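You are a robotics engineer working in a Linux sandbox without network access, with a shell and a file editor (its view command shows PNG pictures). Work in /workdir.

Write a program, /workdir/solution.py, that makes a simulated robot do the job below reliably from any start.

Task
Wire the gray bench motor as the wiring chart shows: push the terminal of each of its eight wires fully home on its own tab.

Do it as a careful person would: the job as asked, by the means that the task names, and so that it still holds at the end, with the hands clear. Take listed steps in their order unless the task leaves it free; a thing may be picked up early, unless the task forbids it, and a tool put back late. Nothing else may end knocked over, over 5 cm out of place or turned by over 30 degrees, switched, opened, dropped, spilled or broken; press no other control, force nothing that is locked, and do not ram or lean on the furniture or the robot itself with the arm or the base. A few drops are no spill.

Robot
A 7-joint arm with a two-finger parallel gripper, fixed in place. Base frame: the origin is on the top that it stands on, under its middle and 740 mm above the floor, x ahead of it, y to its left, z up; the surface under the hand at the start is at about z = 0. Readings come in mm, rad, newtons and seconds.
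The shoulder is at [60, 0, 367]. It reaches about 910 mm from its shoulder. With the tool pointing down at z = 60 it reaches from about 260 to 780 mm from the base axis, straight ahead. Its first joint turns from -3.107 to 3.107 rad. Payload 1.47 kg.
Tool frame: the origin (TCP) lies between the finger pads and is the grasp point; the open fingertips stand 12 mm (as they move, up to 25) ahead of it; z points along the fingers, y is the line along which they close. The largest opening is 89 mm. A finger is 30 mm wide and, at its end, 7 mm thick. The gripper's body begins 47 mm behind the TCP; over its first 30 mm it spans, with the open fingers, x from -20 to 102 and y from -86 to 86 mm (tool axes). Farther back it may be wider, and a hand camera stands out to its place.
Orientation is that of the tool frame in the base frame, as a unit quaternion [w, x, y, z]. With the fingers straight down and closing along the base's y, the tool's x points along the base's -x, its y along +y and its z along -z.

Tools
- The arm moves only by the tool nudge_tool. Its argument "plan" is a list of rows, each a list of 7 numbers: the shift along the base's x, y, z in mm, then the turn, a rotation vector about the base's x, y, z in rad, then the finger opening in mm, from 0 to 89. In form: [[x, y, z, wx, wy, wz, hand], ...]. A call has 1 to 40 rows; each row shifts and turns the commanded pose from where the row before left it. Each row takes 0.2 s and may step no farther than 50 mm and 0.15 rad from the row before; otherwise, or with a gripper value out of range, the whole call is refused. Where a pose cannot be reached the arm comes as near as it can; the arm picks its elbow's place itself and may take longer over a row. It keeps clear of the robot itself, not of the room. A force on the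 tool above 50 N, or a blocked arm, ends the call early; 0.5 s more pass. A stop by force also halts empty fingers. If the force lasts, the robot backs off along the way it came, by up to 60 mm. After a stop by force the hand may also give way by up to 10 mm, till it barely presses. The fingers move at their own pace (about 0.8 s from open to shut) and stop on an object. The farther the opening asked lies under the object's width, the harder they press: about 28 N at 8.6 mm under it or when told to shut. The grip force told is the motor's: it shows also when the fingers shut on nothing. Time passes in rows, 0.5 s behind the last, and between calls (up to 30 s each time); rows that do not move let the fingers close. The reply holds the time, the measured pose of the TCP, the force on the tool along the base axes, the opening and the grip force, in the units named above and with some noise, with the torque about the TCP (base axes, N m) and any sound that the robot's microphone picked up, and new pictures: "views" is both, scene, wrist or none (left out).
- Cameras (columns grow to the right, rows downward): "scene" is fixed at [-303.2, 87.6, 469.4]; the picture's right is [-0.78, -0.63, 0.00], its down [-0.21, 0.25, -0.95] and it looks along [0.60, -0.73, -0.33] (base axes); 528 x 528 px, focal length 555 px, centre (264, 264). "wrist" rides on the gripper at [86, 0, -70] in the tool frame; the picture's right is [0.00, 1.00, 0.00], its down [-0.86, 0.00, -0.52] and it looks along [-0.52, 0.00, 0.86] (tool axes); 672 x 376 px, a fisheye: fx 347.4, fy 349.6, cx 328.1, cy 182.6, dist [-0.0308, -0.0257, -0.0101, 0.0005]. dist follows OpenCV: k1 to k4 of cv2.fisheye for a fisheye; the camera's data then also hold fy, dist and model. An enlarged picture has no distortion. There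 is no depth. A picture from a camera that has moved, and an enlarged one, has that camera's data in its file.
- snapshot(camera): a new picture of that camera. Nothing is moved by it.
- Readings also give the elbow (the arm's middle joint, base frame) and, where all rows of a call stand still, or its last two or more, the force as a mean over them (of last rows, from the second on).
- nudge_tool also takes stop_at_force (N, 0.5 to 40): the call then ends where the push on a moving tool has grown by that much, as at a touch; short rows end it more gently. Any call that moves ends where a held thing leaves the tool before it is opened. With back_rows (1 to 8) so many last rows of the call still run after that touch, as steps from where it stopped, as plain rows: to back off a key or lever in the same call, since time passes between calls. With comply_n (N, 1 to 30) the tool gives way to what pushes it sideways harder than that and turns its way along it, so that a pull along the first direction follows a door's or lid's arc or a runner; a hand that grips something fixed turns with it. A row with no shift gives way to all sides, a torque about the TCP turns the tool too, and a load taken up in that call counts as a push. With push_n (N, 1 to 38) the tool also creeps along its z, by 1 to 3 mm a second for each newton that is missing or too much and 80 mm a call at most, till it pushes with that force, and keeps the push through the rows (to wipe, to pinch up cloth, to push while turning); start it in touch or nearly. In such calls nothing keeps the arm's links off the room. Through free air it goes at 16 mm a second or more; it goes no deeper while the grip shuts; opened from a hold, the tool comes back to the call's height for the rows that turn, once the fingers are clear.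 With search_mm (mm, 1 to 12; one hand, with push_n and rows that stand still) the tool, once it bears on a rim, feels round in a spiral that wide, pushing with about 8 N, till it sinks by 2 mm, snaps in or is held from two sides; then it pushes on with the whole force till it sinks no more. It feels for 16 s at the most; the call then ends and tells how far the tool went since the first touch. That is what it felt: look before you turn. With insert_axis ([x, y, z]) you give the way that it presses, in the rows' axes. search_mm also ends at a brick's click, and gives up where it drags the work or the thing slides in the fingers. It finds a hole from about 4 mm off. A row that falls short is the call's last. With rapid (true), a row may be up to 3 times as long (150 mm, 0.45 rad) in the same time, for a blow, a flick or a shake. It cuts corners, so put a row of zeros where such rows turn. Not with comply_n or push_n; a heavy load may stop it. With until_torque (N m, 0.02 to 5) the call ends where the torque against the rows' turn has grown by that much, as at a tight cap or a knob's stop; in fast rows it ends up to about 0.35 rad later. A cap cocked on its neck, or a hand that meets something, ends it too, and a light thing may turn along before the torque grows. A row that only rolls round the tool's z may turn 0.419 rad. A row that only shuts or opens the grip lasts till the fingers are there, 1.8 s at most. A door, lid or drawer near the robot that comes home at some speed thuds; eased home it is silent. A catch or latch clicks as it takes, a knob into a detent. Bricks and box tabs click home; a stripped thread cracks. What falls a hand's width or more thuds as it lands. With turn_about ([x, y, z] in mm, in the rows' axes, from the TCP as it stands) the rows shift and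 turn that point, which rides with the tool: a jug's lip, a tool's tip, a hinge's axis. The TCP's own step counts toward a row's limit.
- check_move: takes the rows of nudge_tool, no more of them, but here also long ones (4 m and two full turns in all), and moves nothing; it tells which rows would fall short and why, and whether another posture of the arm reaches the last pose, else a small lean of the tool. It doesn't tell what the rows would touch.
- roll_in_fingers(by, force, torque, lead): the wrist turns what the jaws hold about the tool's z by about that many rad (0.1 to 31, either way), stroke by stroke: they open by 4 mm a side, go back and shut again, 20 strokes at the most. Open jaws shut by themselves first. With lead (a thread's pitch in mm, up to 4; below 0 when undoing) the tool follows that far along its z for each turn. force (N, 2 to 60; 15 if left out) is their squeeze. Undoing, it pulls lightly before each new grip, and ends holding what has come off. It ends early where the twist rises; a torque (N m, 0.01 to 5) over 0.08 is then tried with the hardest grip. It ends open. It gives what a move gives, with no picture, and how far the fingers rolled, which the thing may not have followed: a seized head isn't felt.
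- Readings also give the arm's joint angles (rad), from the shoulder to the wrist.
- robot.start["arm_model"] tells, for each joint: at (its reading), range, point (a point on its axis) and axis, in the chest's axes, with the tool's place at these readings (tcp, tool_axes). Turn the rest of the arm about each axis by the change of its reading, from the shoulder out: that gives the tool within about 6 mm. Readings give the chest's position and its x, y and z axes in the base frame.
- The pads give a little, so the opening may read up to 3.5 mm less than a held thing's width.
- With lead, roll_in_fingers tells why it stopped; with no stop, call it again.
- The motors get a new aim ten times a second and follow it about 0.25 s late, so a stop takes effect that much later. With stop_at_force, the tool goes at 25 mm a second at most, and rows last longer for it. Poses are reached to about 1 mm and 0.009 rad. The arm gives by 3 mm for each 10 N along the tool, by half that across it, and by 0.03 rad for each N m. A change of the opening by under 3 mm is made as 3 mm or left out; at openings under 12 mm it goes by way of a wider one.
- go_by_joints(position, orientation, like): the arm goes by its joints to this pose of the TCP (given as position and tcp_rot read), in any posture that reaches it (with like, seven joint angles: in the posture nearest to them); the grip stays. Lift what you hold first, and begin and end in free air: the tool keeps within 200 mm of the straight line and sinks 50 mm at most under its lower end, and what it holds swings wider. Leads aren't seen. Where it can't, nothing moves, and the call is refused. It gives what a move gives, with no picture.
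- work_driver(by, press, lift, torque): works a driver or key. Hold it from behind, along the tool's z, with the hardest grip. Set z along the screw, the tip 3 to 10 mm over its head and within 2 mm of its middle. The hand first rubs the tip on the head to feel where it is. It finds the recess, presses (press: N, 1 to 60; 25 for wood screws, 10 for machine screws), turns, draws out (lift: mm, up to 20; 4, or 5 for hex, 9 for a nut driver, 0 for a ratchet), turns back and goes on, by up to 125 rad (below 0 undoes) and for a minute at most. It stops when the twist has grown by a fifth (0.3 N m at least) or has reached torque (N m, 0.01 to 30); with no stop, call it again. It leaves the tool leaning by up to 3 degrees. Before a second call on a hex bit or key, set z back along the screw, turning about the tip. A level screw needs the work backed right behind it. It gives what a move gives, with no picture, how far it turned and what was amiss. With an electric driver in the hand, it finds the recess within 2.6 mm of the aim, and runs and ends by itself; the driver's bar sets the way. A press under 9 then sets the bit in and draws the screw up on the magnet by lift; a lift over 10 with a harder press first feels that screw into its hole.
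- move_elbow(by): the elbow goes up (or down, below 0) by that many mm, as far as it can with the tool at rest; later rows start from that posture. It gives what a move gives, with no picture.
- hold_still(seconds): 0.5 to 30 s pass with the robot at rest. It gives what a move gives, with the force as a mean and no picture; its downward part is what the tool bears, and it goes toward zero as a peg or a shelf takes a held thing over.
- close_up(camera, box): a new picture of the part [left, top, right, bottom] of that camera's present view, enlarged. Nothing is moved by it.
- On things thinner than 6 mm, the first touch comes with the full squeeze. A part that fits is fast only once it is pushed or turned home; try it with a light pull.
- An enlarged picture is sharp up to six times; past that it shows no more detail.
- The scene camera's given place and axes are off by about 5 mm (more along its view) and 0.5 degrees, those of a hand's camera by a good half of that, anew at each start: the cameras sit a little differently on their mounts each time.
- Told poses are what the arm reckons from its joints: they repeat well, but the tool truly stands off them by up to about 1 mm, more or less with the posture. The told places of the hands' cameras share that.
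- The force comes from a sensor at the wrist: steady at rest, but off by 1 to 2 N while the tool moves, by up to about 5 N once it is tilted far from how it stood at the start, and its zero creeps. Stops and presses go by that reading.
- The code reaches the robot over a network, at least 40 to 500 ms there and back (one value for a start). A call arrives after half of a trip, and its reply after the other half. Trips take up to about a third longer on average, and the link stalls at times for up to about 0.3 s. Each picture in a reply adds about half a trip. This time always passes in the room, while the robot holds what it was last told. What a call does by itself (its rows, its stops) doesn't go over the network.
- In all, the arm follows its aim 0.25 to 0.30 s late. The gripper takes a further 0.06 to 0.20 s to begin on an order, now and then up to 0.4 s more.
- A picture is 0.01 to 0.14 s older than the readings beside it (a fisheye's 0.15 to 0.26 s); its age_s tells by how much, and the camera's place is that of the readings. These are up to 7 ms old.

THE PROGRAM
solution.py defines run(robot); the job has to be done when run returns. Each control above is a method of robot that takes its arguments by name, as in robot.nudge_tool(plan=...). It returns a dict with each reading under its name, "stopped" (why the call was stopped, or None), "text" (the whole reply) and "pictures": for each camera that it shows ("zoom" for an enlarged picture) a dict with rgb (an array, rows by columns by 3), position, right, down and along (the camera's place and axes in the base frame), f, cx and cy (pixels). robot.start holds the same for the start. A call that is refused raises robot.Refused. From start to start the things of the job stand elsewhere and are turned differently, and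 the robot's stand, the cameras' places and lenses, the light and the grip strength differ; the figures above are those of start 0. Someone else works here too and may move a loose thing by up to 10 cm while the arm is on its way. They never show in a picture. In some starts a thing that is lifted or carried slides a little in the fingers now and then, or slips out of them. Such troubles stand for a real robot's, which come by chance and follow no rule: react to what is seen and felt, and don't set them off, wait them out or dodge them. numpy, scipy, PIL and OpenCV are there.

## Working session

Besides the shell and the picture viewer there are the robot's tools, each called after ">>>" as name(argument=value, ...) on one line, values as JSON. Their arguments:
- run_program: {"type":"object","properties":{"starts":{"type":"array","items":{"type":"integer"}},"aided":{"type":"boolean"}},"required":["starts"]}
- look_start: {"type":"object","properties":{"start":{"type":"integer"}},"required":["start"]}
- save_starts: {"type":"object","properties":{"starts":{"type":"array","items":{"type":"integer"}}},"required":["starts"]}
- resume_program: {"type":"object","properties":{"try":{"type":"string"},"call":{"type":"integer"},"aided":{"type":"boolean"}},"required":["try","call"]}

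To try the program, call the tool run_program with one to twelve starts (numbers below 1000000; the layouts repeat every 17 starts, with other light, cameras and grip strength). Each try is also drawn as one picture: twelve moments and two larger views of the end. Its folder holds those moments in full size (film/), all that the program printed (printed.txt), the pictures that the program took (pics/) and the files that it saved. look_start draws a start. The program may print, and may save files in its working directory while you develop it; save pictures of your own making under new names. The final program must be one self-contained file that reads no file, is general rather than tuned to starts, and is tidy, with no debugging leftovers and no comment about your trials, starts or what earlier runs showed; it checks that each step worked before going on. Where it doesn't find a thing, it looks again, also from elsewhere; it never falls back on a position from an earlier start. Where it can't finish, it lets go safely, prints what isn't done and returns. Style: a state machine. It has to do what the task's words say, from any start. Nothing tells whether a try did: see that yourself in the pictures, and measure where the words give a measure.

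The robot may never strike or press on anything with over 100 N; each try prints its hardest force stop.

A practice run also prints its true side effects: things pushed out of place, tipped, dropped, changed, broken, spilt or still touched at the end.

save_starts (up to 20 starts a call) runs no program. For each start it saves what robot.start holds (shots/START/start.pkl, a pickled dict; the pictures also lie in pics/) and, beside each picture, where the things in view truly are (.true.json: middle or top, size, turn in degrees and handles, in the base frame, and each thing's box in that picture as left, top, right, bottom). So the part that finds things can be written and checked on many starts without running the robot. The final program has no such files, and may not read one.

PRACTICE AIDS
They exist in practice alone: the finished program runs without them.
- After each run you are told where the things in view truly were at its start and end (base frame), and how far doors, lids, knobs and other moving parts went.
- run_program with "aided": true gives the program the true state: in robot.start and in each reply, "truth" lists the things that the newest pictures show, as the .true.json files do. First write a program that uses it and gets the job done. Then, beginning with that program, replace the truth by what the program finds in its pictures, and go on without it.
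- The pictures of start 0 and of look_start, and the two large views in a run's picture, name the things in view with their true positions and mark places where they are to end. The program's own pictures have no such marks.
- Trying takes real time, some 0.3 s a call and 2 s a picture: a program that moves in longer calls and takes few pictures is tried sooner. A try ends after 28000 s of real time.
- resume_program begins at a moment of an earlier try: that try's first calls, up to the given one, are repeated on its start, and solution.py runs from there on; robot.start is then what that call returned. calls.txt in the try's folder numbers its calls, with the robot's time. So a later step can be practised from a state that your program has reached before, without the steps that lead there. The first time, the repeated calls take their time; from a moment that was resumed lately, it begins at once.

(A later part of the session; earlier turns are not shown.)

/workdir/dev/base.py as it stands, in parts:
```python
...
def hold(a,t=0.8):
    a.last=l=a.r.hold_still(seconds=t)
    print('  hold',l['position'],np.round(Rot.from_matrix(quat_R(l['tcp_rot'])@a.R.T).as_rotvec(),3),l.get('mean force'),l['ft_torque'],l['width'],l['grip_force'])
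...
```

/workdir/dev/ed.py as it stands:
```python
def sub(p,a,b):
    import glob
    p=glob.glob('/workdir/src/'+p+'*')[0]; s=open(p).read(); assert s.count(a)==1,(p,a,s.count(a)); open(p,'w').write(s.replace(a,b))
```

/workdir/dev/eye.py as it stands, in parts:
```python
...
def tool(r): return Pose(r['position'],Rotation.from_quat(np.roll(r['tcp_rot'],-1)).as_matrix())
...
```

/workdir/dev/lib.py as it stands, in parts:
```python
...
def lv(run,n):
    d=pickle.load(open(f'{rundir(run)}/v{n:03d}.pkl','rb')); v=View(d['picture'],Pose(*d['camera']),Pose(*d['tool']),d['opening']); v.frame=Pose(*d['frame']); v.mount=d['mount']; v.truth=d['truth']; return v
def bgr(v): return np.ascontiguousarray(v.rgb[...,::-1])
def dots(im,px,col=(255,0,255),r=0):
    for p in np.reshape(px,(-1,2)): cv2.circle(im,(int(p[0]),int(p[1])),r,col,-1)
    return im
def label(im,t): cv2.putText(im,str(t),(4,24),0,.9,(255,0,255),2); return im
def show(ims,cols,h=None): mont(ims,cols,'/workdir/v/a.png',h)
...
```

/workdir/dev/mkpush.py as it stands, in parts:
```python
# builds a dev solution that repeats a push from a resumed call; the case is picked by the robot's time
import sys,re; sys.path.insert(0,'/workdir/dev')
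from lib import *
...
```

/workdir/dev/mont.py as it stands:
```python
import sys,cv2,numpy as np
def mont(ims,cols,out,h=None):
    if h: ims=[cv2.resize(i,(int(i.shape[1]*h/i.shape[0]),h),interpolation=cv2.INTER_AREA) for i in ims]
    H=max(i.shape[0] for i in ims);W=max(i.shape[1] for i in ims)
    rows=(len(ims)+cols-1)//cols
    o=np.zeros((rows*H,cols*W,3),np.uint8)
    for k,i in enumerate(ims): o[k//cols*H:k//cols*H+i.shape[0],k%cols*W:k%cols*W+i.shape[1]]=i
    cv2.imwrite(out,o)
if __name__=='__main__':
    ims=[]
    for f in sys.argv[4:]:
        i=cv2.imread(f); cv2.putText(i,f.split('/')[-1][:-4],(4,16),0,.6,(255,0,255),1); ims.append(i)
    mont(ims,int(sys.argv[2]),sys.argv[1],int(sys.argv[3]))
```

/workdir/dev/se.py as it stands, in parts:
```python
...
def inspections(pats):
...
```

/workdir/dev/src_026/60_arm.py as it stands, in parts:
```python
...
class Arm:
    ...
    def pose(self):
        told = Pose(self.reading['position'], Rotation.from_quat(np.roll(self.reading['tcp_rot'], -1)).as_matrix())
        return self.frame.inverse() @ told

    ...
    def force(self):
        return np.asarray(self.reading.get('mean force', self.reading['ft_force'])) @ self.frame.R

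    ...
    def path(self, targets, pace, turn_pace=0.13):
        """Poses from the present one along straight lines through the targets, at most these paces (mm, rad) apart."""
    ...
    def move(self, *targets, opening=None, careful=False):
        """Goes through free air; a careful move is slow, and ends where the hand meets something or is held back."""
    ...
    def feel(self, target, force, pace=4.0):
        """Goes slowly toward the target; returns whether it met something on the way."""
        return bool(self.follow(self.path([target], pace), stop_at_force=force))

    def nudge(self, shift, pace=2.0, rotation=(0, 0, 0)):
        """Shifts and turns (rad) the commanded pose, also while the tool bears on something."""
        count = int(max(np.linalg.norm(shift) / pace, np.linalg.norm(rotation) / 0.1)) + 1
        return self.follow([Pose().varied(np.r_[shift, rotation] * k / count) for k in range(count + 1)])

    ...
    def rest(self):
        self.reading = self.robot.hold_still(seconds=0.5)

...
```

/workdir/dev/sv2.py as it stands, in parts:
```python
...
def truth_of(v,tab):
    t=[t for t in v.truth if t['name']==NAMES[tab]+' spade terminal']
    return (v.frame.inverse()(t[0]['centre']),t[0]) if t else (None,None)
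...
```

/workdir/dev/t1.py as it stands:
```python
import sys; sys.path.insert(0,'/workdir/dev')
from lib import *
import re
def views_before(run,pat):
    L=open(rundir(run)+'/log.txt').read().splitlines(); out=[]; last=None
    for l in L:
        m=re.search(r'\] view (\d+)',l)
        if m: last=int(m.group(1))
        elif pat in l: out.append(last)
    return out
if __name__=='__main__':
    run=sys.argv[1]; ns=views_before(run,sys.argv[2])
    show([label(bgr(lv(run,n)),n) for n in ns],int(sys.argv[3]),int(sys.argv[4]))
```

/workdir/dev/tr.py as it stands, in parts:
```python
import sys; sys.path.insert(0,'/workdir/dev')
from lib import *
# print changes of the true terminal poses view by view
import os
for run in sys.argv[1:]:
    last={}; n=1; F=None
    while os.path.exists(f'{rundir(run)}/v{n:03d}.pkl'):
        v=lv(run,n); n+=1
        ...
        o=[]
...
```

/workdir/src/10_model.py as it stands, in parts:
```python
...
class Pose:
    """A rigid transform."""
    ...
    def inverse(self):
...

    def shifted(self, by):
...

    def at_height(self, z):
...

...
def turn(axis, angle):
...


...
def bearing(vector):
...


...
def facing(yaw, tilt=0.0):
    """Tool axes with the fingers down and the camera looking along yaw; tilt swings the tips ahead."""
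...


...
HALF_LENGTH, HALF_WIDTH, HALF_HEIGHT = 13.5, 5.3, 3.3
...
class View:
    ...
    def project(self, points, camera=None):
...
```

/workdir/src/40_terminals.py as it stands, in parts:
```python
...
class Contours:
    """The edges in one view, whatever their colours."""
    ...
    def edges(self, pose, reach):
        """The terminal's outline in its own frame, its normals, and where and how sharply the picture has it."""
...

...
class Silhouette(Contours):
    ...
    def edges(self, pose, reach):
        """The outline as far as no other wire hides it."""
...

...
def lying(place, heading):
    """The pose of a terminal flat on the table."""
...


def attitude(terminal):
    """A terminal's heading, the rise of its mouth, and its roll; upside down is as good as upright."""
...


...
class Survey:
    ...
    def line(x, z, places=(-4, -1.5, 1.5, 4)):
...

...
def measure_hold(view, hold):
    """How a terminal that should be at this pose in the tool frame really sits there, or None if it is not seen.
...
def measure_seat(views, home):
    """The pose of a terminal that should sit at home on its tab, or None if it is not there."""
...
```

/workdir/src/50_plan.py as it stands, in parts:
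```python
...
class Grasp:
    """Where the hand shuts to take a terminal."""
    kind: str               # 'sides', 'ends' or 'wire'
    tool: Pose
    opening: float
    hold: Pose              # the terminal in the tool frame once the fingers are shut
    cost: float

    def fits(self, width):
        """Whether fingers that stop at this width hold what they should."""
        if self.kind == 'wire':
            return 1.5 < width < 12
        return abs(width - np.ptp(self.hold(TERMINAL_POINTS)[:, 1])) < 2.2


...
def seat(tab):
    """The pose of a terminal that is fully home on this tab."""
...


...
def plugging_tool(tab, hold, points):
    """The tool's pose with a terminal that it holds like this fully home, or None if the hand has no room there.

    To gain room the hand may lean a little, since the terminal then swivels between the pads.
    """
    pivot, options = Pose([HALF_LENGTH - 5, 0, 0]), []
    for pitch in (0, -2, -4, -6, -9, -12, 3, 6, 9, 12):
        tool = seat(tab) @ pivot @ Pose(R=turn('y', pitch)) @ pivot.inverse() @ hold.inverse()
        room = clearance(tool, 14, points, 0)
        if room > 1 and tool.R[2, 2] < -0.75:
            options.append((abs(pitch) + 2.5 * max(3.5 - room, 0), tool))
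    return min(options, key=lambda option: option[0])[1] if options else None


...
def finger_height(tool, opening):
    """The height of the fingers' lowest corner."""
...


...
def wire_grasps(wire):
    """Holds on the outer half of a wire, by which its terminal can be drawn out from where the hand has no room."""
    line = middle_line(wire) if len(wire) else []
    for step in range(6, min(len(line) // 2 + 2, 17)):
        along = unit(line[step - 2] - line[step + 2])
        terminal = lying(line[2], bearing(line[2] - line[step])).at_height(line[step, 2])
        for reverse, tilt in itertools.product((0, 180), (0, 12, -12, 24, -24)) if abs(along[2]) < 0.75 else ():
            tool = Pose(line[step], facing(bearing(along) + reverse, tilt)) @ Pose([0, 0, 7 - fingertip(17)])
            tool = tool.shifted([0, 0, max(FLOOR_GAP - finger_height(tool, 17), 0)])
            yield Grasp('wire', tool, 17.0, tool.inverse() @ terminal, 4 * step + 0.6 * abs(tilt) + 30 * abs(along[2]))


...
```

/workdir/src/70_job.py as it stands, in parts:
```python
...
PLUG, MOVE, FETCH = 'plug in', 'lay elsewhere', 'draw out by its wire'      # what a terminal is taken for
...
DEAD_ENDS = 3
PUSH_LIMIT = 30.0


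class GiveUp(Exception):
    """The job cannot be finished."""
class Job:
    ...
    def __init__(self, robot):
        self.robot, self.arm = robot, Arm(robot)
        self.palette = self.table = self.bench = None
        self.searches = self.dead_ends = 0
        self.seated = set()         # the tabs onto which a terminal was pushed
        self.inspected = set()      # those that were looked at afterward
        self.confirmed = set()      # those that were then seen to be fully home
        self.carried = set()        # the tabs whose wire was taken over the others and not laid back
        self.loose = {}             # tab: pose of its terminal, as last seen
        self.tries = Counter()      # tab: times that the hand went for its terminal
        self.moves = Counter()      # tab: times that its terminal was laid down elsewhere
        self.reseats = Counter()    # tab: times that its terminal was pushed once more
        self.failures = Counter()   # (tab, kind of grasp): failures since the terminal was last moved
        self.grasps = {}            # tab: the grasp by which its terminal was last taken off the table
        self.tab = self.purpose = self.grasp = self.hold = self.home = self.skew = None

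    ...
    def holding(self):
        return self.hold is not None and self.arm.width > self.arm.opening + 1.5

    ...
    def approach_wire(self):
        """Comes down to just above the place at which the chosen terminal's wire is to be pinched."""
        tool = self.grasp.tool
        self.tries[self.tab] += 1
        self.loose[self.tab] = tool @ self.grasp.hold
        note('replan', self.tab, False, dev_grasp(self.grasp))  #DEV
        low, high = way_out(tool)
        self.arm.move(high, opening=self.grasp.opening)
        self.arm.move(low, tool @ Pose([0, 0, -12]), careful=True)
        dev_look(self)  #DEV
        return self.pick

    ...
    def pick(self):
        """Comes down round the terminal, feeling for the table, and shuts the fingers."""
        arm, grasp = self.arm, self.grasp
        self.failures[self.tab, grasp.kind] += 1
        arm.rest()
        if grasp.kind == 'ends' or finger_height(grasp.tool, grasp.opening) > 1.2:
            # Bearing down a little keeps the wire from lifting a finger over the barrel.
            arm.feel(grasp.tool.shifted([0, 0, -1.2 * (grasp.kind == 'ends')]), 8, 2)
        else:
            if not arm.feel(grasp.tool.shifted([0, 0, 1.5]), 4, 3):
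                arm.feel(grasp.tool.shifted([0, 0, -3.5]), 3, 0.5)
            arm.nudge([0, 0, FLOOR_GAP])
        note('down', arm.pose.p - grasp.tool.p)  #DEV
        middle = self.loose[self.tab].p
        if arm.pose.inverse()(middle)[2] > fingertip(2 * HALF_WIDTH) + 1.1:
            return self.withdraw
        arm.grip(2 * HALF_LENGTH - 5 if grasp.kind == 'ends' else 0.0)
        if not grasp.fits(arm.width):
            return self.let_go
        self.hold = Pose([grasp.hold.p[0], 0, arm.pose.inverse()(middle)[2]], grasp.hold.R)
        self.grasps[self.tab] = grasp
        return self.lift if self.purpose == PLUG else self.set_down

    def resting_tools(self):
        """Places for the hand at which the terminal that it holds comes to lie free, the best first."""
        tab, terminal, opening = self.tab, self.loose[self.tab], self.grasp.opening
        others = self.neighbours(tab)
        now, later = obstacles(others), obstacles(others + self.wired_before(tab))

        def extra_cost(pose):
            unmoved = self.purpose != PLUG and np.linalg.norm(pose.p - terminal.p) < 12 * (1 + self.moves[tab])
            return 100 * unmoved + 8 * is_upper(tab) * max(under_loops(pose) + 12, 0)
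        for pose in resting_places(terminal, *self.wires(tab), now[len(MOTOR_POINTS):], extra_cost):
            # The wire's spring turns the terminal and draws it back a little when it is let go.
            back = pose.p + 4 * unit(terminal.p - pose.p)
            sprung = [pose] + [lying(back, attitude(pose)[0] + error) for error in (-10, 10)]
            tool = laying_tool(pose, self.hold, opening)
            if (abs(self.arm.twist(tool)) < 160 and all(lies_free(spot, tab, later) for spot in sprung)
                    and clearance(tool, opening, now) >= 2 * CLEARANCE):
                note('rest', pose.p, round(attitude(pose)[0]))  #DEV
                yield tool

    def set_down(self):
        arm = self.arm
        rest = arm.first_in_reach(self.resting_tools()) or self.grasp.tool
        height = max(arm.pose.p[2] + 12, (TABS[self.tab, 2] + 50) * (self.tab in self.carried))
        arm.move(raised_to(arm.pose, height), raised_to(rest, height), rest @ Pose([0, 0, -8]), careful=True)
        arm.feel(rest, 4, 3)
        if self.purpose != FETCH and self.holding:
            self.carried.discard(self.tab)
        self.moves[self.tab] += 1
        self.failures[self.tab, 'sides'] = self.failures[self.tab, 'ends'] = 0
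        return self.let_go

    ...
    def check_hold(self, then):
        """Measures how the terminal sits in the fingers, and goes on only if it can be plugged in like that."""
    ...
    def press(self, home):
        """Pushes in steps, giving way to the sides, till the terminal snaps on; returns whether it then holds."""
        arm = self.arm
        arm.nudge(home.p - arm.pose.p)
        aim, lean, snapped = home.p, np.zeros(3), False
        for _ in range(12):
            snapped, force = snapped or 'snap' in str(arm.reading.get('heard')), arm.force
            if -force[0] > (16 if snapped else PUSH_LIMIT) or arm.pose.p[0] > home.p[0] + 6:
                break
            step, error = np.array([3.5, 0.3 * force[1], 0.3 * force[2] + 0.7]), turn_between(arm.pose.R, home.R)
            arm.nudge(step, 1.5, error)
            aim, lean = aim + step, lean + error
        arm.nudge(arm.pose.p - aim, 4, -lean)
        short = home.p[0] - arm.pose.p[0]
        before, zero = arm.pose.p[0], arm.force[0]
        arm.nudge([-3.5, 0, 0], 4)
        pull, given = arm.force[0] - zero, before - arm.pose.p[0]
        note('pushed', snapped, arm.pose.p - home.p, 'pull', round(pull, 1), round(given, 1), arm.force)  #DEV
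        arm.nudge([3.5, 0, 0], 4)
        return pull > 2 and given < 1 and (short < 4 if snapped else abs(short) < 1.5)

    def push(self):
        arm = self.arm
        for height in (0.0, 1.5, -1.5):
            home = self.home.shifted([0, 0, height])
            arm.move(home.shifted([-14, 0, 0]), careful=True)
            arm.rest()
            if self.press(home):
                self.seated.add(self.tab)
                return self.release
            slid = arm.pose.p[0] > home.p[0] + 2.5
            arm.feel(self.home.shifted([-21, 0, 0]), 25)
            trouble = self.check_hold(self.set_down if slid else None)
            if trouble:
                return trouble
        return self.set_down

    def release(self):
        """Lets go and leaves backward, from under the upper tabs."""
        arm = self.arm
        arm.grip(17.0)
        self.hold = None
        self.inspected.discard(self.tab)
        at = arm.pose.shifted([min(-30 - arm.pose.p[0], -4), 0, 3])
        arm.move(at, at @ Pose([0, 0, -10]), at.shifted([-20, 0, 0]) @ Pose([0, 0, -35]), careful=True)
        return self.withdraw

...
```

```bash
cd /workdir; cat > /tmp/e6.py <<'EOF'
import sys; sys.path.insert(0,'/workdir/dev')
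from ed import sub
s=open('/workdir/src/70_job.py').read()
a=s.index("    def push(self):"); b=s.index("    def release(self):")
s=s[:a]+'''    def push(self):
        """Pushes the terminal onto its tab; one that jams is tried from another height, or taken anew."""
        arm, tab = self.arm, self.tab
        home = self.home.shifted([0, 0, PUSH_HEIGHTS[self.jams[tab] % len(PUSH_HEIGHTS)]])
        arm.move(home.shifted([-14, 0, 0]), careful=True)
        arm.rest()
        if self.press(home):
            self.seated.add(tab)
            return self.release
        self.jams[tab] += 1
        slid = arm.pose.p[0] > home.p[0] + 2.5
        arm.feel(self.home.shifted([-21, 0, 0]), 25)
        return self.check_hold(self.set_down if slid or self.jams[tab] % 3 == 0 else self.push)

'''+s[b:]
open('/workdir/src/70_job.py','w').write(s)
sub('70',"PUSH_LIMIT = 30.0\n","PUSH_LIMIT = 30.0\nPUSH_HEIGHTS = (0.4, 1.5, 0.4, -1.0)\nPUSH_STEP = np.array([3.5, 0, 0.7])           # it rises, since the arm sags as it pushes\n")
sub('70',"np.array([3.5, 0.3 * force[1], 0.3 * force[2] + 0.7])","PUSH_STEP + force * [0, 0.3, 0.3]")
sub('70',"        self.reseats = Counter()","        self.jams = Counter()       # tab: times that its terminal did not go on\n        self.reseats = Counter()")
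sub('50',"Pose([HALF_LENGTH - 5, 0, 0]), []","Pose([HALF_LENGTH - 9, 0, 0]), []")
sub('50',"return 1.5 < width < 12","return 0.6 < width < 12")
sub('70',"self.arm.width > self.arm.opening + 1.5","self.arm.width > self.arm.opening + 2.5")
sub('50',"        terminal = lying(line[2], bearing(line[2] - line[step])).at_height(line[step, 2])\n","")
sub('50',"            yield Grasp('wire', tool, 17.0, tool.inverse() @ terminal, 4 * step + 0.6 * abs(tilt) + 30 * abs(along[2]))\n",
"            cost = 4 * step + 0.6 * abs(tilt) + 30 * abs(along[2])\n            yield Grasp('wire', tool, 17.0, tool.inverse() @ Pose(line[step]), cost)\n")
sub('50',"# the terminal in the tool frame once the fingers are shut","# what is held, in the tool frame, once the fingers are shut")
sub('70',"        self.loose[self.tab] = tool @ self.grasp.hold\n        note","        note")
sub('70',"        middle = self.loose[self.tab].p\n","        middle = grasp.tool(grasp.hold.p)\n")
sub('70',"""            return self.let_go
        self.hold = Pose([grasp""","""            return self.let_go
        if self.purpose == FETCH:
            return self.draw_out
        self.hold = Pose([grasp""")
sub('70',"    def resting_tools(self):",'''    def draw_out(self):
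        """Drags the terminal away from the motor by its wire, as far as that has slack."""
        arm, start = self.arm, self.arm.pose
        arm.feel(start.shifted([-10, 0, 20]), 3)
        if arm.feel(start.shifted([-80, 0, 25]), 3, 3):
            arm.nudge([6, 0, 0])
        arm.feel(arm.pose.shifted([0, 0, 8 - finger_height(arm.pose, 17)]), 3)
        self.failures[self.tab, 'sides'] = self.failures[self.tab, 'ends'] = 0
        return self.let_go

    def resting_tools(self):''')
sub('70',"        if self.purpose != FETCH and self.holding:\n","        if self.holding:\n")
EOF
python /tmp/e6.py; dev/build.sh dev /tmp/inj.py; python dev/sm.py '030_start56' '030_start65' | grep -v "plug s[0-9]* w.. x[-0-9]* snap" | cut -c1-130 | sed 's/ lean[-0-9.,]*//'
```

```text
1760 solution.py
# 030_start56
c1 v1 find_motor None
c74 v18 t2 plug s78 w14 x-12 down1.9 snap0.5,0.1,0.1
c120 v24 t3 plug s1 w17 x-12 down-0.91 DROP [-47. -45. 76.] w0.0
c156 v29 t3 move WIRE56 w17 x-58 rest-52,12
c184 v33 t3 plug s38 w17 x-11 down4.03 short [-67.03 -6.34 88.17] [-61.32 -8.28 93.48]
c210 v37 t3 plug s118 w17 x-11 BLOCKED F6 rest-64,6 BLOCKED F3
c246 v42 t3 move WIRE141 w17 x-52 down-0.82 rest-64,12
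c276 v46 t3 move s32 w17 x16 rest-112,-12
c307 v50 t3 look0.54/0.82 plug s3 w17 x-12 snap0.8,-0.1,0.2
c429 v65 inspect 0 [0.4 -0 1 0.94] [-0.1 0 0 0.9] [-2.8 -3 -0 0.97] [0.7 -1 -2 0.92]
c441 v68 reseat 2 NOSNAP3.3,0.1,-0.2 HEARD:pop hold0.93 x-2.75 p-0 r0 snap1.3,0.1,-0.7
c478 v70 inspect 2 [0.2 -0 2 0.96] [-0.2 0 1 0.9] [0.4 -0 1 0.92] [0.4 -0 -2 0.94]
c504 v76 t5 plug s38 w17 x12 down-1.07 DROP [-74. 32. 149.] w0.0
c539 v81 t5 move WIRE39 w17 x32 down-0.84 rest-58,66
c568 v85 t5 look0.69/0.72 move ends69 w35 x10 down-1.43 rest-52,90
c599 v89 t5 plug s84 w17 x8 down-1.35 snap1.4,0.1,0.3
c644 v95 t4 plug s1 w17 x8 down-0.84 DROP [-58. 57. 143.] w0.0
c679 v100 t4 look0.14/0.96 plug s113 w17 x8 snap1.3,-0.0,0.1
c767 v112 t7 plug s1 w17 x8 DROP [-46. -34. 128.] w0.0
c804 v117 t7 move WIRE32 w17 x-33 down1.45
c831 v121 t7 move WIRE188 w17 x75 rest-106,42
c859 v125 t7 plug s2 w17 x8 snap1.0,0.3,0.9
c889 v128 inspect 7 [0.3 -0 0 0.9] [-0.2 0 -1 0.83] [-0.2 -1 -0 0.81] [0.3 -0 -1 0.81] [-0.3 -0 5 0.84] [0.3 -0 -0 0.9] [0.4 -0 -1
c901 v131 reseat 4 NOSNAP0.7,0.2,-0.5
c919 v131 inspect 4 [0.4 -0 0 0.91] [-0.2 0 -1 0.81] [0.8 -0 2 0.81] [0.5 -0 -1 0.83] [-0.1 0 -1 0.78] [0.4 0 1 0.9] [0.4 0 -1 0.9
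# 030_start65
c1 v1 find_motor None
c59 v15 t5 move ends70 w35 x10 rest-76,72
c89 v19 t2 move ends64 w35 x10 rest-88,0
c118 v23 t2 move s2 w17 x-4 rest-76,18
c149 v27 t2 plug s17 w17 x-12 snap0.9,-0.2,-0.2
c195 v33 t3 move ends92 w35 x10 rest-82,-66
c349 v52 inspect 0 [0.4 -0 1 0.98] [-0.1 1 2 0.94] [0.1 -0 1 0.9] [0.3 -0 0 0.95]
c375 v58 t5 plug s26 w17 x12 down-0.85 DROP [-75. 28. 149.] w0.0
c411 v63 t5 move WIRE57 w17 x44
c438 v67 t5 move WIRE149 w17 x43
c464 v71 t5 move WIRE245 w17 x43 rest-64,66
c492 v75 t5 plug s3 w17 x8 hold0.84 x-0.25 p4 r0 snap-0.7,-0.4,0.3
c535 v81 t4 plug s1 w17 x8 DROP [-106. 64. 119.] w0.0
c614 v92 t6 plug s11 w17 x-8 DROP [-46. -1. 136.] w0.0
c649 v97 t6 move WIRE88 w17 x-48 rest-100,-150
c679 v101 t6 plug s1 w17 x-8 hold0.83 x0.25 p-4 r0 snap1.4,-0.4,-1.0
c724 v107 t7 plug s1 w17 x8 DROP [-130. 47. 148.] w0.0
c760 v112 t7 move ends57 w35 x-7 down-1.32
c786 v116 t7 plug s108 w17 x7 down-0.96 snap-0.5,-0.3,0.0
c818 v119 inspect 7 [0.2 -0 1 0.91] [-0.3 0 0 0.88] [-0.1 0 2 0.88] [-0.0 -0 1 0.84] [-0.2 1 -0 0.81] [0.1 0 0 0.88] [0.1 -0 -0 0.
```

>>> run_program(starts=[54,64,55,63], aided=true)

```text
start 54: the program ran to its end; ended at 1266 s after 743 calls; force stops 0; side effects: none; picture: runs/035_start54/film.png
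truly, at the start (base frame, mm): white motor wire middle [322.0, -443.0, 12.0]; white spade terminal middle [299.0, -493.0, 3.0], turned 179.0 degrees; black motor wire middle [298.0, -415.0, 9.0]; black spade terminal middle [243.0, -461.0, 3.0], turned -173.0 degrees; green motor wire middle [272.0, -396.0, 8.0]; green spade terminal middle [189.0, -453.0, 3.0], turned -173.0 degrees; red motor wire middle [329.0, -663.0, 16.0]; red spade terminal middle [302.0, -644.0, 3.0], turned 4.0 degrees; orange motor wire middle [312.0, -655.0, 10.0]; orange spade terminal middle [288.0, -595.0, 3.0], turned -8.0 degrees; brown motor wire middle [300.0, -694.0, 8.0]; brown spade terminal middle [247.0, -652.0, 3.0], turned 5.0 degrees; blue motor wire middle [279.0, -681.0, 8.0]; blue spade terminal middle [229.0, -589.0, 3.0], turned -3.0 degrees; yellow motor wire middle [255.0, -709.0, 6.0]; yellow spade terminal middle [152.0, -624.0, 3.0], turned 3.0 degrees
truly, at the end (base frame, mm): white motor wire middle [310.0, -498.0, 60.0]; white spade terminal middle [346.0, -528.0, 98.0], turned -90.0 degrees; black motor wire middle [302.0, -465.0, 51.0]; black spade terminal middle [346.0, -498.0, 98.0], turned -90.0 degrees; green motor wire middle [291.0, -527.0, 41.0]; green spade terminal middle [346.0, -590.0, 98.0], turned -90.0 degrees; red motor wire middle [314.0, -595.0, 43.0]; red spade terminal middle [345.0, -572.0, 56.0], turned -85.0 degrees; orange motor wire middle [310.0, -624.0, 25.0]; orange spade terminal middle [346.0, -601.0, 56.0], turned -90.0 degrees; brown motor wire middle [296.0, -594.0, 28.0]; brown spade terminal middle [346.0, -541.0, 56.0], turned -90.0 degrees; blue motor wire middle [296.0, -620.0, 35.0]; blue spade terminal middle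 [346.0, -558.0, 98.0], turned -90.0 degrees; yellow motor wire middle [279.0, -598.0, 17.0]; yellow spade terminal middle [346.0, -511.0, 56.0], turned -90.0 degrees
All eight terminals are home.

start 64: the program ran to its end; ended at 1338 s after 703 calls; force stops 0; side effects: none; picture: runs/035_start64/film.png
truly, at the start (base frame, mm): white motor wire middle [275.0, -340.0, 12.0]; white spade terminal middle [255.0, -385.0, 3.0], turned -180.0 degrees; black motor wire middle [246.0, -323.0, 9.0]; black spade terminal middle [186.0, -380.0, 3.0], turned 175.0 degrees; green motor wire middle [213.0, -314.0, 8.0]; green spade terminal middle [120.0, -386.0, 3.0], turned -172.0 degrees; red motor wire middle [278.0, -553.0, 14.0]; red spade terminal middle [257.0, -519.0, 3.0], turned 4.0 degrees; orange motor wire middle [265.0, -574.0, 10.0]; orange spade terminal middle [226.0, -538.0, 3.0], turned -3.0 degrees; brown motor wire middle [248.0, -588.0, 8.0]; brown spade terminal middle [194.0, -537.0, 3.0], turned 1.0 degrees; blue motor wire middle [232.0, -584.0, 7.0]; blue spade terminal middle [174.0, -494.0, 3.0], turned -1.0 degrees; yellow motor wire middle [208.0, -607.0, 6.0]; yellow spade terminal middle [115.0, -517.0, 3.0], turned -1.0 degrees
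truly, at the end (base frame, mm): white motor wire middle [260.0, -398.0, 63.0]; white spade terminal middle [296.0, -428.0, 98.0], turned -90.0 degrees; black motor wire middle [248.0, -373.0, 63.0]; black spade terminal middle [296.0, -398.0, 98.0], turned -90.0 degrees; green motor wire middle [243.0, -414.0, 38.0]; green spade terminal middle [296.0, -490.0, 98.0], turned -90.0 degrees; red motor wire middle [265.0, -500.0, 41.0]; red spade terminal middle [296.0, -471.0, 56.0], turned -90.0 degrees; orange motor wire middle [256.0, -527.0, 35.0]; orange spade terminal middle [296.0, -501.0, 56.0], turned -89.0 degrees; brown motor wire middle [247.0, -492.0, 25.0]; brown spade terminal middle [296.0, -441.0, 56.0], turned -90.0 degrees; blue motor wire middle [244.0, -522.0, 35.0]; blue spade terminal middle [296.0, -458.0, 98.0], turned -90.0 degrees; yellow motor wire middle [228.0, -497.0, 17.0]; yellow spade terminal middle [296.0, -411.0, 56.0], turned -90.0 degrees
All eight terminals are home.

start 55: the program ran to its end; ended at 1219 s after 730 calls; force stops 0; side effects: none; picture: runs/035_start55/film.png
truly, at the start (base frame, mm): white motor wire middle [258.0, -361.0, 12.0]; white spade terminal middle [231.0, -422.0, 3.0], turned 178.0 degrees; black motor wire middle [252.0, -317.0, 9.0]; black spade terminal middle [208.0, -370.0, 3.0], turned -173.0 degrees; green motor wire middle [226.0, -306.0, 8.0]; green spade terminal middle [159.0, -380.0, 3.0], turned 179.0 degrees; red motor wire middle [293.0, -564.0, 22.0]; red spade terminal middle [284.0, -538.0, 3.0], turned 4.0 degrees; orange motor wire middle [260.0, -549.0, 10.0]; orange spade terminal middle [227.0, -483.0, 3.0], turned -6.0 degrees; brown motor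 wire middle [250.0, -587.0, 8.0]; brown spade terminal middle [208.0, -535.0, 3.0], turned 2.0 degrees; blue motor wire middle [230.0, -589.0, 7.0]; blue spade terminal middle [166.0, -504.0, 3.0], turned 4.0 degrees; yellow motor wire middle [203.0, -600.0, 6.0]; yellow spade terminal middle [104.0, -506.0, 3.0], turned -2.0 degrees
truly, at the end (base frame, mm): white motor wire middle [260.0, -397.0, 63.0]; white spade terminal middle [296.0, -428.0, 98.0], turned -90.0 degrees; black motor wire middle [248.0, -372.0, 57.0]; black spade terminal middle [296.0, -398.0, 98.0], turned -90.0 degrees; green motor wire middle [243.0, -423.0, 37.0]; green spade terminal middle [296.0, -490.0, 98.0], turned -90.0 degrees; red motor wire middle [270.0, -489.0, 48.0]; red spade terminal middle [295.0, -471.0, 56.0], turned -89.0 degrees; orange motor wire middle [264.0, -531.0, 24.0]; orange spade terminal middle [296.0, -501.0, 56.0], turned -90.0 degrees; brown motor wire middle [245.0, -496.0, 30.0]; brown spade terminal middle [296.0, -441.0, 56.0], turned -90.0 degrees; blue motor wire middle [247.0, -523.0, 35.0]; blue spade terminal middle [296.0, -458.0, 98.0], turned -90.0 degrees; yellow motor wire middle [231.0, -499.0, 16.0]; yellow spade terminal middle [296.0, -411.0, 56.0], turned -90.0 degrees
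All eight terminals are home.

start 63: the program ran to its end; ended at 1249 s after 778 calls; force stops 0; side effects: none; picture: runs/035_start63/film.png
truly, at the start (base frame, mm): white motor wire middle [274.0, -391.0, 12.0]; white spade terminal middle [255.0, -438.0, 3.0], turned -175.0 degrees; black motor wire middle [255.0, -386.0, 9.0]; black spade terminal middle [225.0, -459.0, 3.0], turned 175.0 degrees; green motor wire middle [223.0, -361.0, 8.0]; green spade terminal middle [139.0, -438.0, 3.0], turned 173.0 degrees; red motor wire middle [274.0, -590.0, 13.0]; red spade terminal middle [272.0, -547.0, 3.0], turned -3.0 degrees; orange motor wire middle [256.0, -596.0, 10.0]; orange spade terminal middle [236.0, -530.0, 3.0], turned -1.0 degrees; brown motor wire middle [249.0, -635.0, 8.0]; brown spade terminal middle [207.0, -580.0, 3.0], turned -8.0 degrees; blue motor wire middle [229.0, -638.0, 7.0]; blue spade terminal middle [171.0, -553.0, 3.0], turned -6.0 degrees; yellow motor wire middle [213.0, -650.0, 6.0]; yellow spade terminal middle [137.0, -549.0, 3.0], turned 0.0 degrees
truly, at the end (base frame, mm): white motor wire middle [274.0, -391.0, 12.0]; white spade terminal middle [255.0, -438.0, 3.0], turned -175.0 degrees; black motor wire middle [255.0, -386.0, 9.0]; black spade terminal middle [225.0, -459.0, 3.0], turned 175.0 degrees; green motor wire middle [223.0, -361.0, 8.0]; green spade terminal middle [139.0, -438.0, 3.0], turned 173.0 degrees; red motor wire middle [263.0, -577.0, 15.0]; red spade terminal middle [274.0, -542.0, 6.0], turned -80.0 degrees; orange motor wire middle [259.0, -575.0, 26.0]; orange spade terminal middle [296.0, -551.0, 56.0], turned -90.0 degrees; brown motor wire middle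 [248.0, -553.0, 27.0]; brown spade terminal middle [296.0, -491.0, 56.0], turned -90.0 degrees; blue motor wire middle [228.0, -647.0, 7.0]; blue spade terminal middle [154.0, -575.0, 3.0], turned -1.0 degrees; yellow motor wire middle [235.0, -559.0, 17.0]; yellow spade terminal middle [296.0, -461.0, 56.0], turned -90.0 degrees
Stopping: no way was found to take a terminal
Not sure: the terminal on the START tab was not seen to be fully home.
Not sure: the terminal on the COM tab was not seen to be fully home.
Not done: the RUN tab has no wire.
Not sure: the terminal on the CAP tab was not seen to be fully home.
Not done: the LINE tab has no wire.
Not done: the NEUT tab has no wire.
Not done: the LINK tab has no wire.
Not done: the GND tab has no wire.
```

```bash
cd /workdir; python dev/sm.py '035_start63' | cut -c1-130 | sed 's/ lean[-0-9.,]*//'; python dev/tr.py 035_start63 | grep -o "^[0-9]* \|red([^)]*)" | grep -B1 red | tr -d '\n' | sed 's/--//g'; echo; for s in 54 55; do python dev/sm.py 035_start$s | grep "WIRE\|inspect\|NOSN\|BLOCK" | cut -c1-170; python dev/tr.py 035_start$s | grep -o "^[0-9]* \|red([^)]*)" | grep -B1 "red(-1[0-9]\." | tr -d '\n'| sed 's/--//g'; echo; done; python dev/pp.py '035*' | grep -v "^035.* True .*S" 
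```

```text
# 035_start63
c1 v1 find_motor None
c60 v15 t6 move s1 w17 x-4 rest-148,-90
c91 v19 t2 move ends67 w35 x10 rest-58,-72
c121 v23 t2 plug s20 w17 x-12 DROP [-50. -14. 87.] w0.0
c157 v28 t2 move WIRE122 w17 x0 down2.22
c187 v32 t2 look0.5/0.83 move s67 w17 x15 rest-46,-60
c219 v36 t2 look0.55/0.77 plug s80 w16 x-12 down1.28 BLOCKED F1
c248 v40 t2 look0.51/0.92 move s144 w17 x-12 rest-52,-78
c280 v44 t2 look0.55/0.77 plug s57 w17 x-11 hold0.64 x-0.0 p-4 r0 NOSNAP-9.7,0.9,-0.3 pull2.6/1.6 hold0.64 x0.25 p-
c363 v53 t2 look0.54/0.75 plug s49 w16 x-12
c389 v57 t2 look0.52/0.75 plug s119 w17 x-12 down1.98
c417 v61 t2 look0.54/0.74 plug s201 w17 x-12
c445 v65 t2 look0.57/0.76 plug s284 w17 x-12
c474 v69 t2 look0.56/0.74 plug s411 w19 x-12
c502 v73 t3 plug s1 w17 x-12 DROP [-75. -41. 105.] w0.0
c537 v78 t3 plug s92 w17 x-12 snap0.4,0.1,-0.9
c584 v84 t1 plug s2 w17 x-12 snap0.2,-0.1,-0.7
c629 v90 t0 move s0 w17 x-4 rest-178,-36
c661 v94 t0 plug s13 w14 x-12 DROP [-162. -36. 105.] w0.0
c696 v99 t0 plug s91 w17 x-12 snap-0.2,-0.0,-0.4 BLOCKED no way was found to take a terminal END cpu 251.538654391 1249s
20 red(-61.5,-62.5,3,108,90)24 red(-63.5,-64.5,33,108,90)25 red(-47.5,-27.5,5,32,90)29 red(-35.5,-33.5,6,20,94)33 red(-45.5,-48.5,6,37,91)37 red(-38.5,-45.5,6,25,91)41 red(-54.5,-54.5,6,50,94)45 red(-53.5,-55.5,35,50,94)46 red(-33.5,-15.5,55,-4,97)47 red(-31.5,-14.5,55,-4,96)48 red(-32.5,-15.5,56,-3,95)49 red(-32.5,-15.5,55,-4,95)50 red(-50.5,-60.5,6,40,96)54 red(-48.5,-60.5,6,34,97)58 red(-46.5,-60.5,7,29,97)62 red(-44.5,-60.5,6,27,96)70 red(-40.5,-59.5,6,20,97)75 red(-40.5,-49.5,6,17,95)80 red(-38.5,-42.5,6,13,92)81 red(-36.5,-40.5,6,14,91)86 red(-36.5,-36.5,6,10,93)
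c344 v51 inspect 0 [0.3 -0 1 0.94] [-0.3 0 -1 0.83] [0.4 -0 0 0.92] [0.3 -0 -1 0.96]
c578 v85 t7 move WIRE97 w17 x0
c607 v89 t7 look0.0/0.79 plug s34 w17 x-8 lean0.1,-0.41 hold0.57 x0.75 p-0 r0 BLOCKED F4 rest-106,54 BLOCKED F3
c672 v98 t7 move WIRE161 w17 x0
c731 v105 inspect 7 [0.3 -0 1 0.91] [-0.3 0 -1 0.86] [-0.5 4 2 0.79] [0.3 -0 1 0.79] [-0.3 0 -1 0.84] [0.1 0 0 0.93] [0.1 0 0 0.89] [-0.3 0 -2 0.91] END cpu 282.629903492
27 red(-13.5,-15.5,56,0,91)90 red(-13.5,-15.5,57,-1,86)91 red(-14.5,-14.5,56,-5,93)99 red(-14.5,-16.5,56,5,92)
c428 v63 inspect 0 [0.2 -0 0 0.92] [-0.4 0 -2 0.89] [-0.6 0 -2 0.88] [0.3 -0 1 0.95]
c536 v80 t4 move WIRE73 w17 x0
c718 v104 inspect 7 [0.3 -0 1 0.86] [-0.4 0 -2 0.91] [-0.6 0 -2 0.83] [0.3 -1 2 0.8] [-0.3 -0 -0 0.83] [0.1 0 0 0.92] [0.1 -0 -1 0.89] [-0.4 0 -0 0.84] END cpu 211.140155
39 red(-13.5,-15.5,56,0,89)55 red(-14.5,-15.5,56,1,91)56 red(-14.5,-15.5,56,1,88)
31 27
pitch -90 -7 0 failed 0 slid 0
pitch -6 -5 0 failed 0 slid 0
pitch -4 -3 0 failed 0 slid 0
pitch -2 2 21 failed 1 slid 1
pitch 3 4 6 failed 0 slid 1
pitch 5 6 2 failed 2 slid 0
pitch 7 89 2 failed 1 slid 0
short at 8 [4.7 5.5 6.2 6.6 7.  7.2]
short at 10 [3.7 4.6 5.1 5.5 6.6 6.9]
short at 12 [3.4 3.9 4.3 4.8 5.4 5.8]
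short at 14 [-1.3 -0.   3.4  4.2  4.7  5. ]
BAD
035_63 300 2 False 7 9.9/11/4 9.8/13/-4 9.9/19/1 9.8/22/-1 9.9/24/-1 9.8/29/-1 9.7/32/0
035_63 315 2 False 6 10.1/10/3 10.2/14/-1 10.1/18/0 10.4/21/-2 10.0/24/-2 10.1/28/-1 10.2/32/0
035_63 330 2 False 5 10.9/11/4 10.9/12/-2 11.1/17/-1 10.9/21/1 11.0/25/-1 10.8/28/-1 10.9/32/0
035_64 161 2 False 0 4.0/6/-1 3.5/9/0 2.8/12/0 2.7/17/0 1.6/20/-1 0.1/22/-1 -3.2/22/-1 -4.5/24/-3 -4.5/31/1
```

```bash
cd /workdir; cat dev/se.py; cat > /tmp/sv.py <<'EOF'
import sys; sys.path.insert(0,'/workdir/dev')
from t1 import *
V=[lv('035_start55',k) for k in (63,64,65)]; ims=[]
for tab in (0,1,2):
    p=measure_seat(V,seat(tab))
    for v in V:
        c=Contours(v,p.p); pts,n,px,sh=c.edges(p,1.0); m=v.project(p.p).astype(int); r=int(19*c.scale); S=320/(2*r)
        im=cv2.resize(cv2.getRectSubPix(bgr(v),(2*r,2*r),(m[0]-.5,m[1]-.5)),(320,320),interpolation=cv2.INTER_CUBIC); im=(255*(im/255.)**.6).astype(np.uint8)
        dots(im,(v.project(p(pts))-m+r)*S,(255,255,0),1); dots(im,(px[sh]-m+r)*S,(255,0,255),1); ims.append(im)
    ims.append(cv2.resize(label(bgr(lv('035_start63',[44,46,53][tab])),[44,46,53][tab]),(320,320)))
show(ims,4)
EOF
python /tmp/sv.py
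```

```text
import sys; sys.path.insert(0,'/workdir/dev')
from lib import *
import lib,re
def inspections(pats):
    for pat in pats:
        for f in sorted(glob.glob(f'/workdir/runs/{pat}/log.txt')):
            run=f.split('/')[3]; cur=None
            for l in open(f):
                if '== ' in l:
                    if cur and cur[2]: yield cur
                    cur=(run,[],[]) if '== inspect' in l else None
                m=re.search(r'\] view (\d+)',l)
                if m and cur: cur[1].append(int(m.group(1)))
                m=re.search(r'\] seat \[([^\]]*)\]',l)
                if m and cur: cur[2].append(int(np.argmin(np.linalg.norm(TABS-np.array(m.group(1).split(),float),axis=1))))
if __name__=='__main__':
  for run,ns,tabs in inspections(sys.argv[1:]):
    views=[lv(run,n) for n in ns]
    for tab in tabs:
        home=seat(tab); C=[Contours(v,home.p) for v in views]; o=[]
        for out in (0,2.5,5):
            p,a=fit_terminal(C,home.shifted([-out,0,0]),SEATED_POSE,(1.5,1,.6)); o.append('%5.1f/%.2f'%(p.p[0]+13.5,a))
        print(run,ns[0],tab,*o)
seat [-13.5  45.   56. ] (array([ 0.22, -0.07, -0.03]), array([-0.1,  0.3,  0. ])) 0.92
seat [-13.5  15.   56. ] (array([-0.36,  0.02,  0.37]), array([ 0.4, -2.4, -0.1])) 0.89
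seat [-13.5 -15.   56. ] (array([-0.62, -0.11,  0.71]), array([ 0.5, -1.8, -0.6])) 0.88
```

View /workdir/v/a.png

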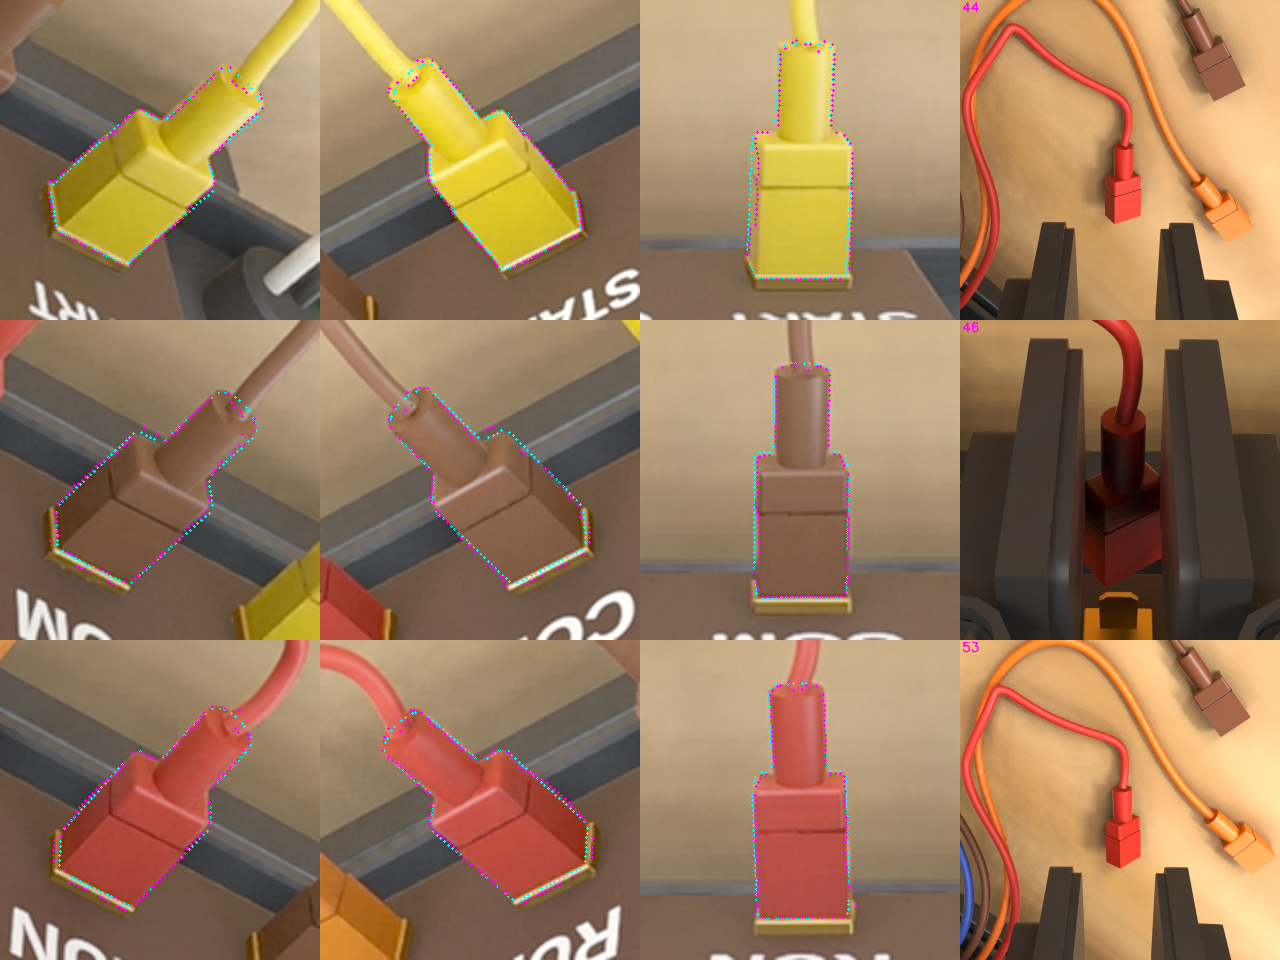

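```bash
cd /workdir; cat > /tmp/e7.py <<'EOF'
import sys; sys.path.insert(0,'/workdir/dev')
from ed import sub
sub('50',"np.radians(32)","np.radians(40)")
sub('40',"""    for pitch, roll in itertools.product(range(-40, 41, 2), (0, -5, 5, -10, 10, -20, 20)):
        swivel = Pose([-1, 0, 0], turn('y', pitch)) @ Pose([1, 0, 0])
        rolled = swivel @ Pose(R=turn('x', roll))
""","""    for pitch, roll in itertools.product(range(-40, 41, 2), (0, -5, 5, -10, 10, -20, 20, -32, 32, -45, 45)):
        rolled = Pose([-1, 0, 0], turn('y', pitch) @ turn('x', roll)) @ Pose([1, 0, 0])
        swivel = rolled @ Pose(R=turn('x', -np.clip(roll, -10, 10)))
""")
sub('40',"""they pinch it. A roll is left out of the
    result, since""","""they pinch it. A slight roll is left out of
    the result, since""")
sub('40','''class Silhouette(Contours):''','''class SeatedContours(Contours):
    """The edges of a terminal on its tab, without those of its mouth, which the tab's plate would confuse."""

    def edges(self, pose, reach):
        edges = super().edges(pose, reach)
        return [part[edges[0][:, 0] < HALF_LENGTH - 1] for part in edges]


class Silhouette(Contours):''')
sub('40',"contours = [Contours(view, home.p) for view in views]","contours = [SeatedContours(view, home.p) for view in views]")
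sub('70',"""            if -force[0] > (16 if snapped else PUSH_LIMIT) or arm.pose.p[0] > home.p[0] + 6:
""","""            short = home.p[0] - arm.pose.p[0]
            if -force[0] > (16 if snapped else 12 if short > 8.5 else PUSH_LIMIT) or short < -6:
""")
EOF
python /tmp/e7.py; cat > dev/se2.py <<'EOF'
import sys; sys.path.insert(0,'/workdir/dev')
from lib import *
import lib; lib.note=lambda *a:None
from se import inspections
from sv2 import truth_of
from multiprocessing import Pool
def one(a):
    run,ns,tabs=a; V=[lv(run,n) for n in ns]; o=[]
    for t in tabs:
        p=measure_seat(V,seat(t)); o.append((run,ns[0],t,p.p[0]+13.5 if p else np.nan,truth_of(V[0],t)[0][0]+13.5,np.hypot(*attitude(p)[:2]) if p else np.nan))
    m=np.nanmedian([x[3] for x in o]); mt=np.median([x[4] for x in o])
    return [(*x[:3],x[3]-m,x[4]-mt,x[5],x[3]) for x in o]
R=sum(Pool(2).map(one,list(inspections(sys.argv[1:]))),[])
for t in range(8): d=np.array([r[3] for r in R if r[2]==t]); print(t,len(d),np.nanpercentile(d,[0,10,50,90,100]).round(2))
print('abs',np.nanpercentile([r[6] for r in R],[0,2,10,50,90,100]).round(2))
for r in R:
    if not r[3]>-.33 or r[4]<-.5 or r[5]>3.5: print(r[:3],np.round(r[3:],1))
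EOF
time python dev/se2.py '026_start[23]*' '030*' '035*'; python - <<'EOF'
import sys; sys.path.insert(0,'/workdir/dev')
from lib import *
for r,n in (('035_start63',45),('035_start63',46),('035_start63',47),('030_start54',44),('030_start54',30),('030_start54',51)):
    v=lv(r,n); print(v.opening,end=' '); measure_hold(v,Pose([-12,0,22],facing(0).T))
EOF
```

```text
0 27 [-0.17 -0.08  0.06  0.19  0.38]
1 27 [-0.33 -0.21 -0.1  -0.01  0.07]
2 27 [-2.66 -0.68 -0.13 -0.02  0.01]
3 27 [-0.05 -0.01  0.11  0.26  0.41]
4 13 [-0.4  -0.17 -0.03  0.02  0.02]
5 13 [-0.05 -0.01  0.1   0.16  0.17]
6 13 [-0.43 -0.04  0.06  0.18  0.2 ]
7 13 [-0.13 -0.05  0.02  0.11  0.17]
abs [-2.68 -0.86 -0.3  -0.05  0.19  0.39]
('030_start54', 153, 2) [-0.7 -1.   3.  -1. ]
('030_start54', 153, 6) [-0.4 -1.   3.2 -0.7]
('030_start56', 65, 2) [-2.7 -3.   2.8 -2.7]
('030_start56', 128, 1) [-0.3  0.   0.4 -0.2]
('030_start56', 128, 4) [-0.4 -1.   5.3 -0.3]
('035_start54', 105, 2) [-1.1 -1.1  4.5 -1.2]
('035_start55', 63, 2) [-0.5 -0.9  1.8 -0.7]
('035_start55', 104, 2) [-0.7 -0.9  2.5 -0.9]
12.2 agreement 0.77 [0.25 0.   0.07] [  4. -22.]
12.2 agreement 0.72 [-0.    0.    0.07] [4. 0.]
12.2 agreement 0.68 [0.25 0.   0.07] [4. 0.]
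11.3 agreement 0.82 [-1.   0.  -0.5] [-0.  0.]
10.8 agreement 0.92 [-0.25  0.    0.07] [4. 0.]
11.3 agreement 0.83 [-1.5  0.   0. ] [-0.  0.]
real	0m48.912s
user	1m6.019s
sys	0m23.182s
```

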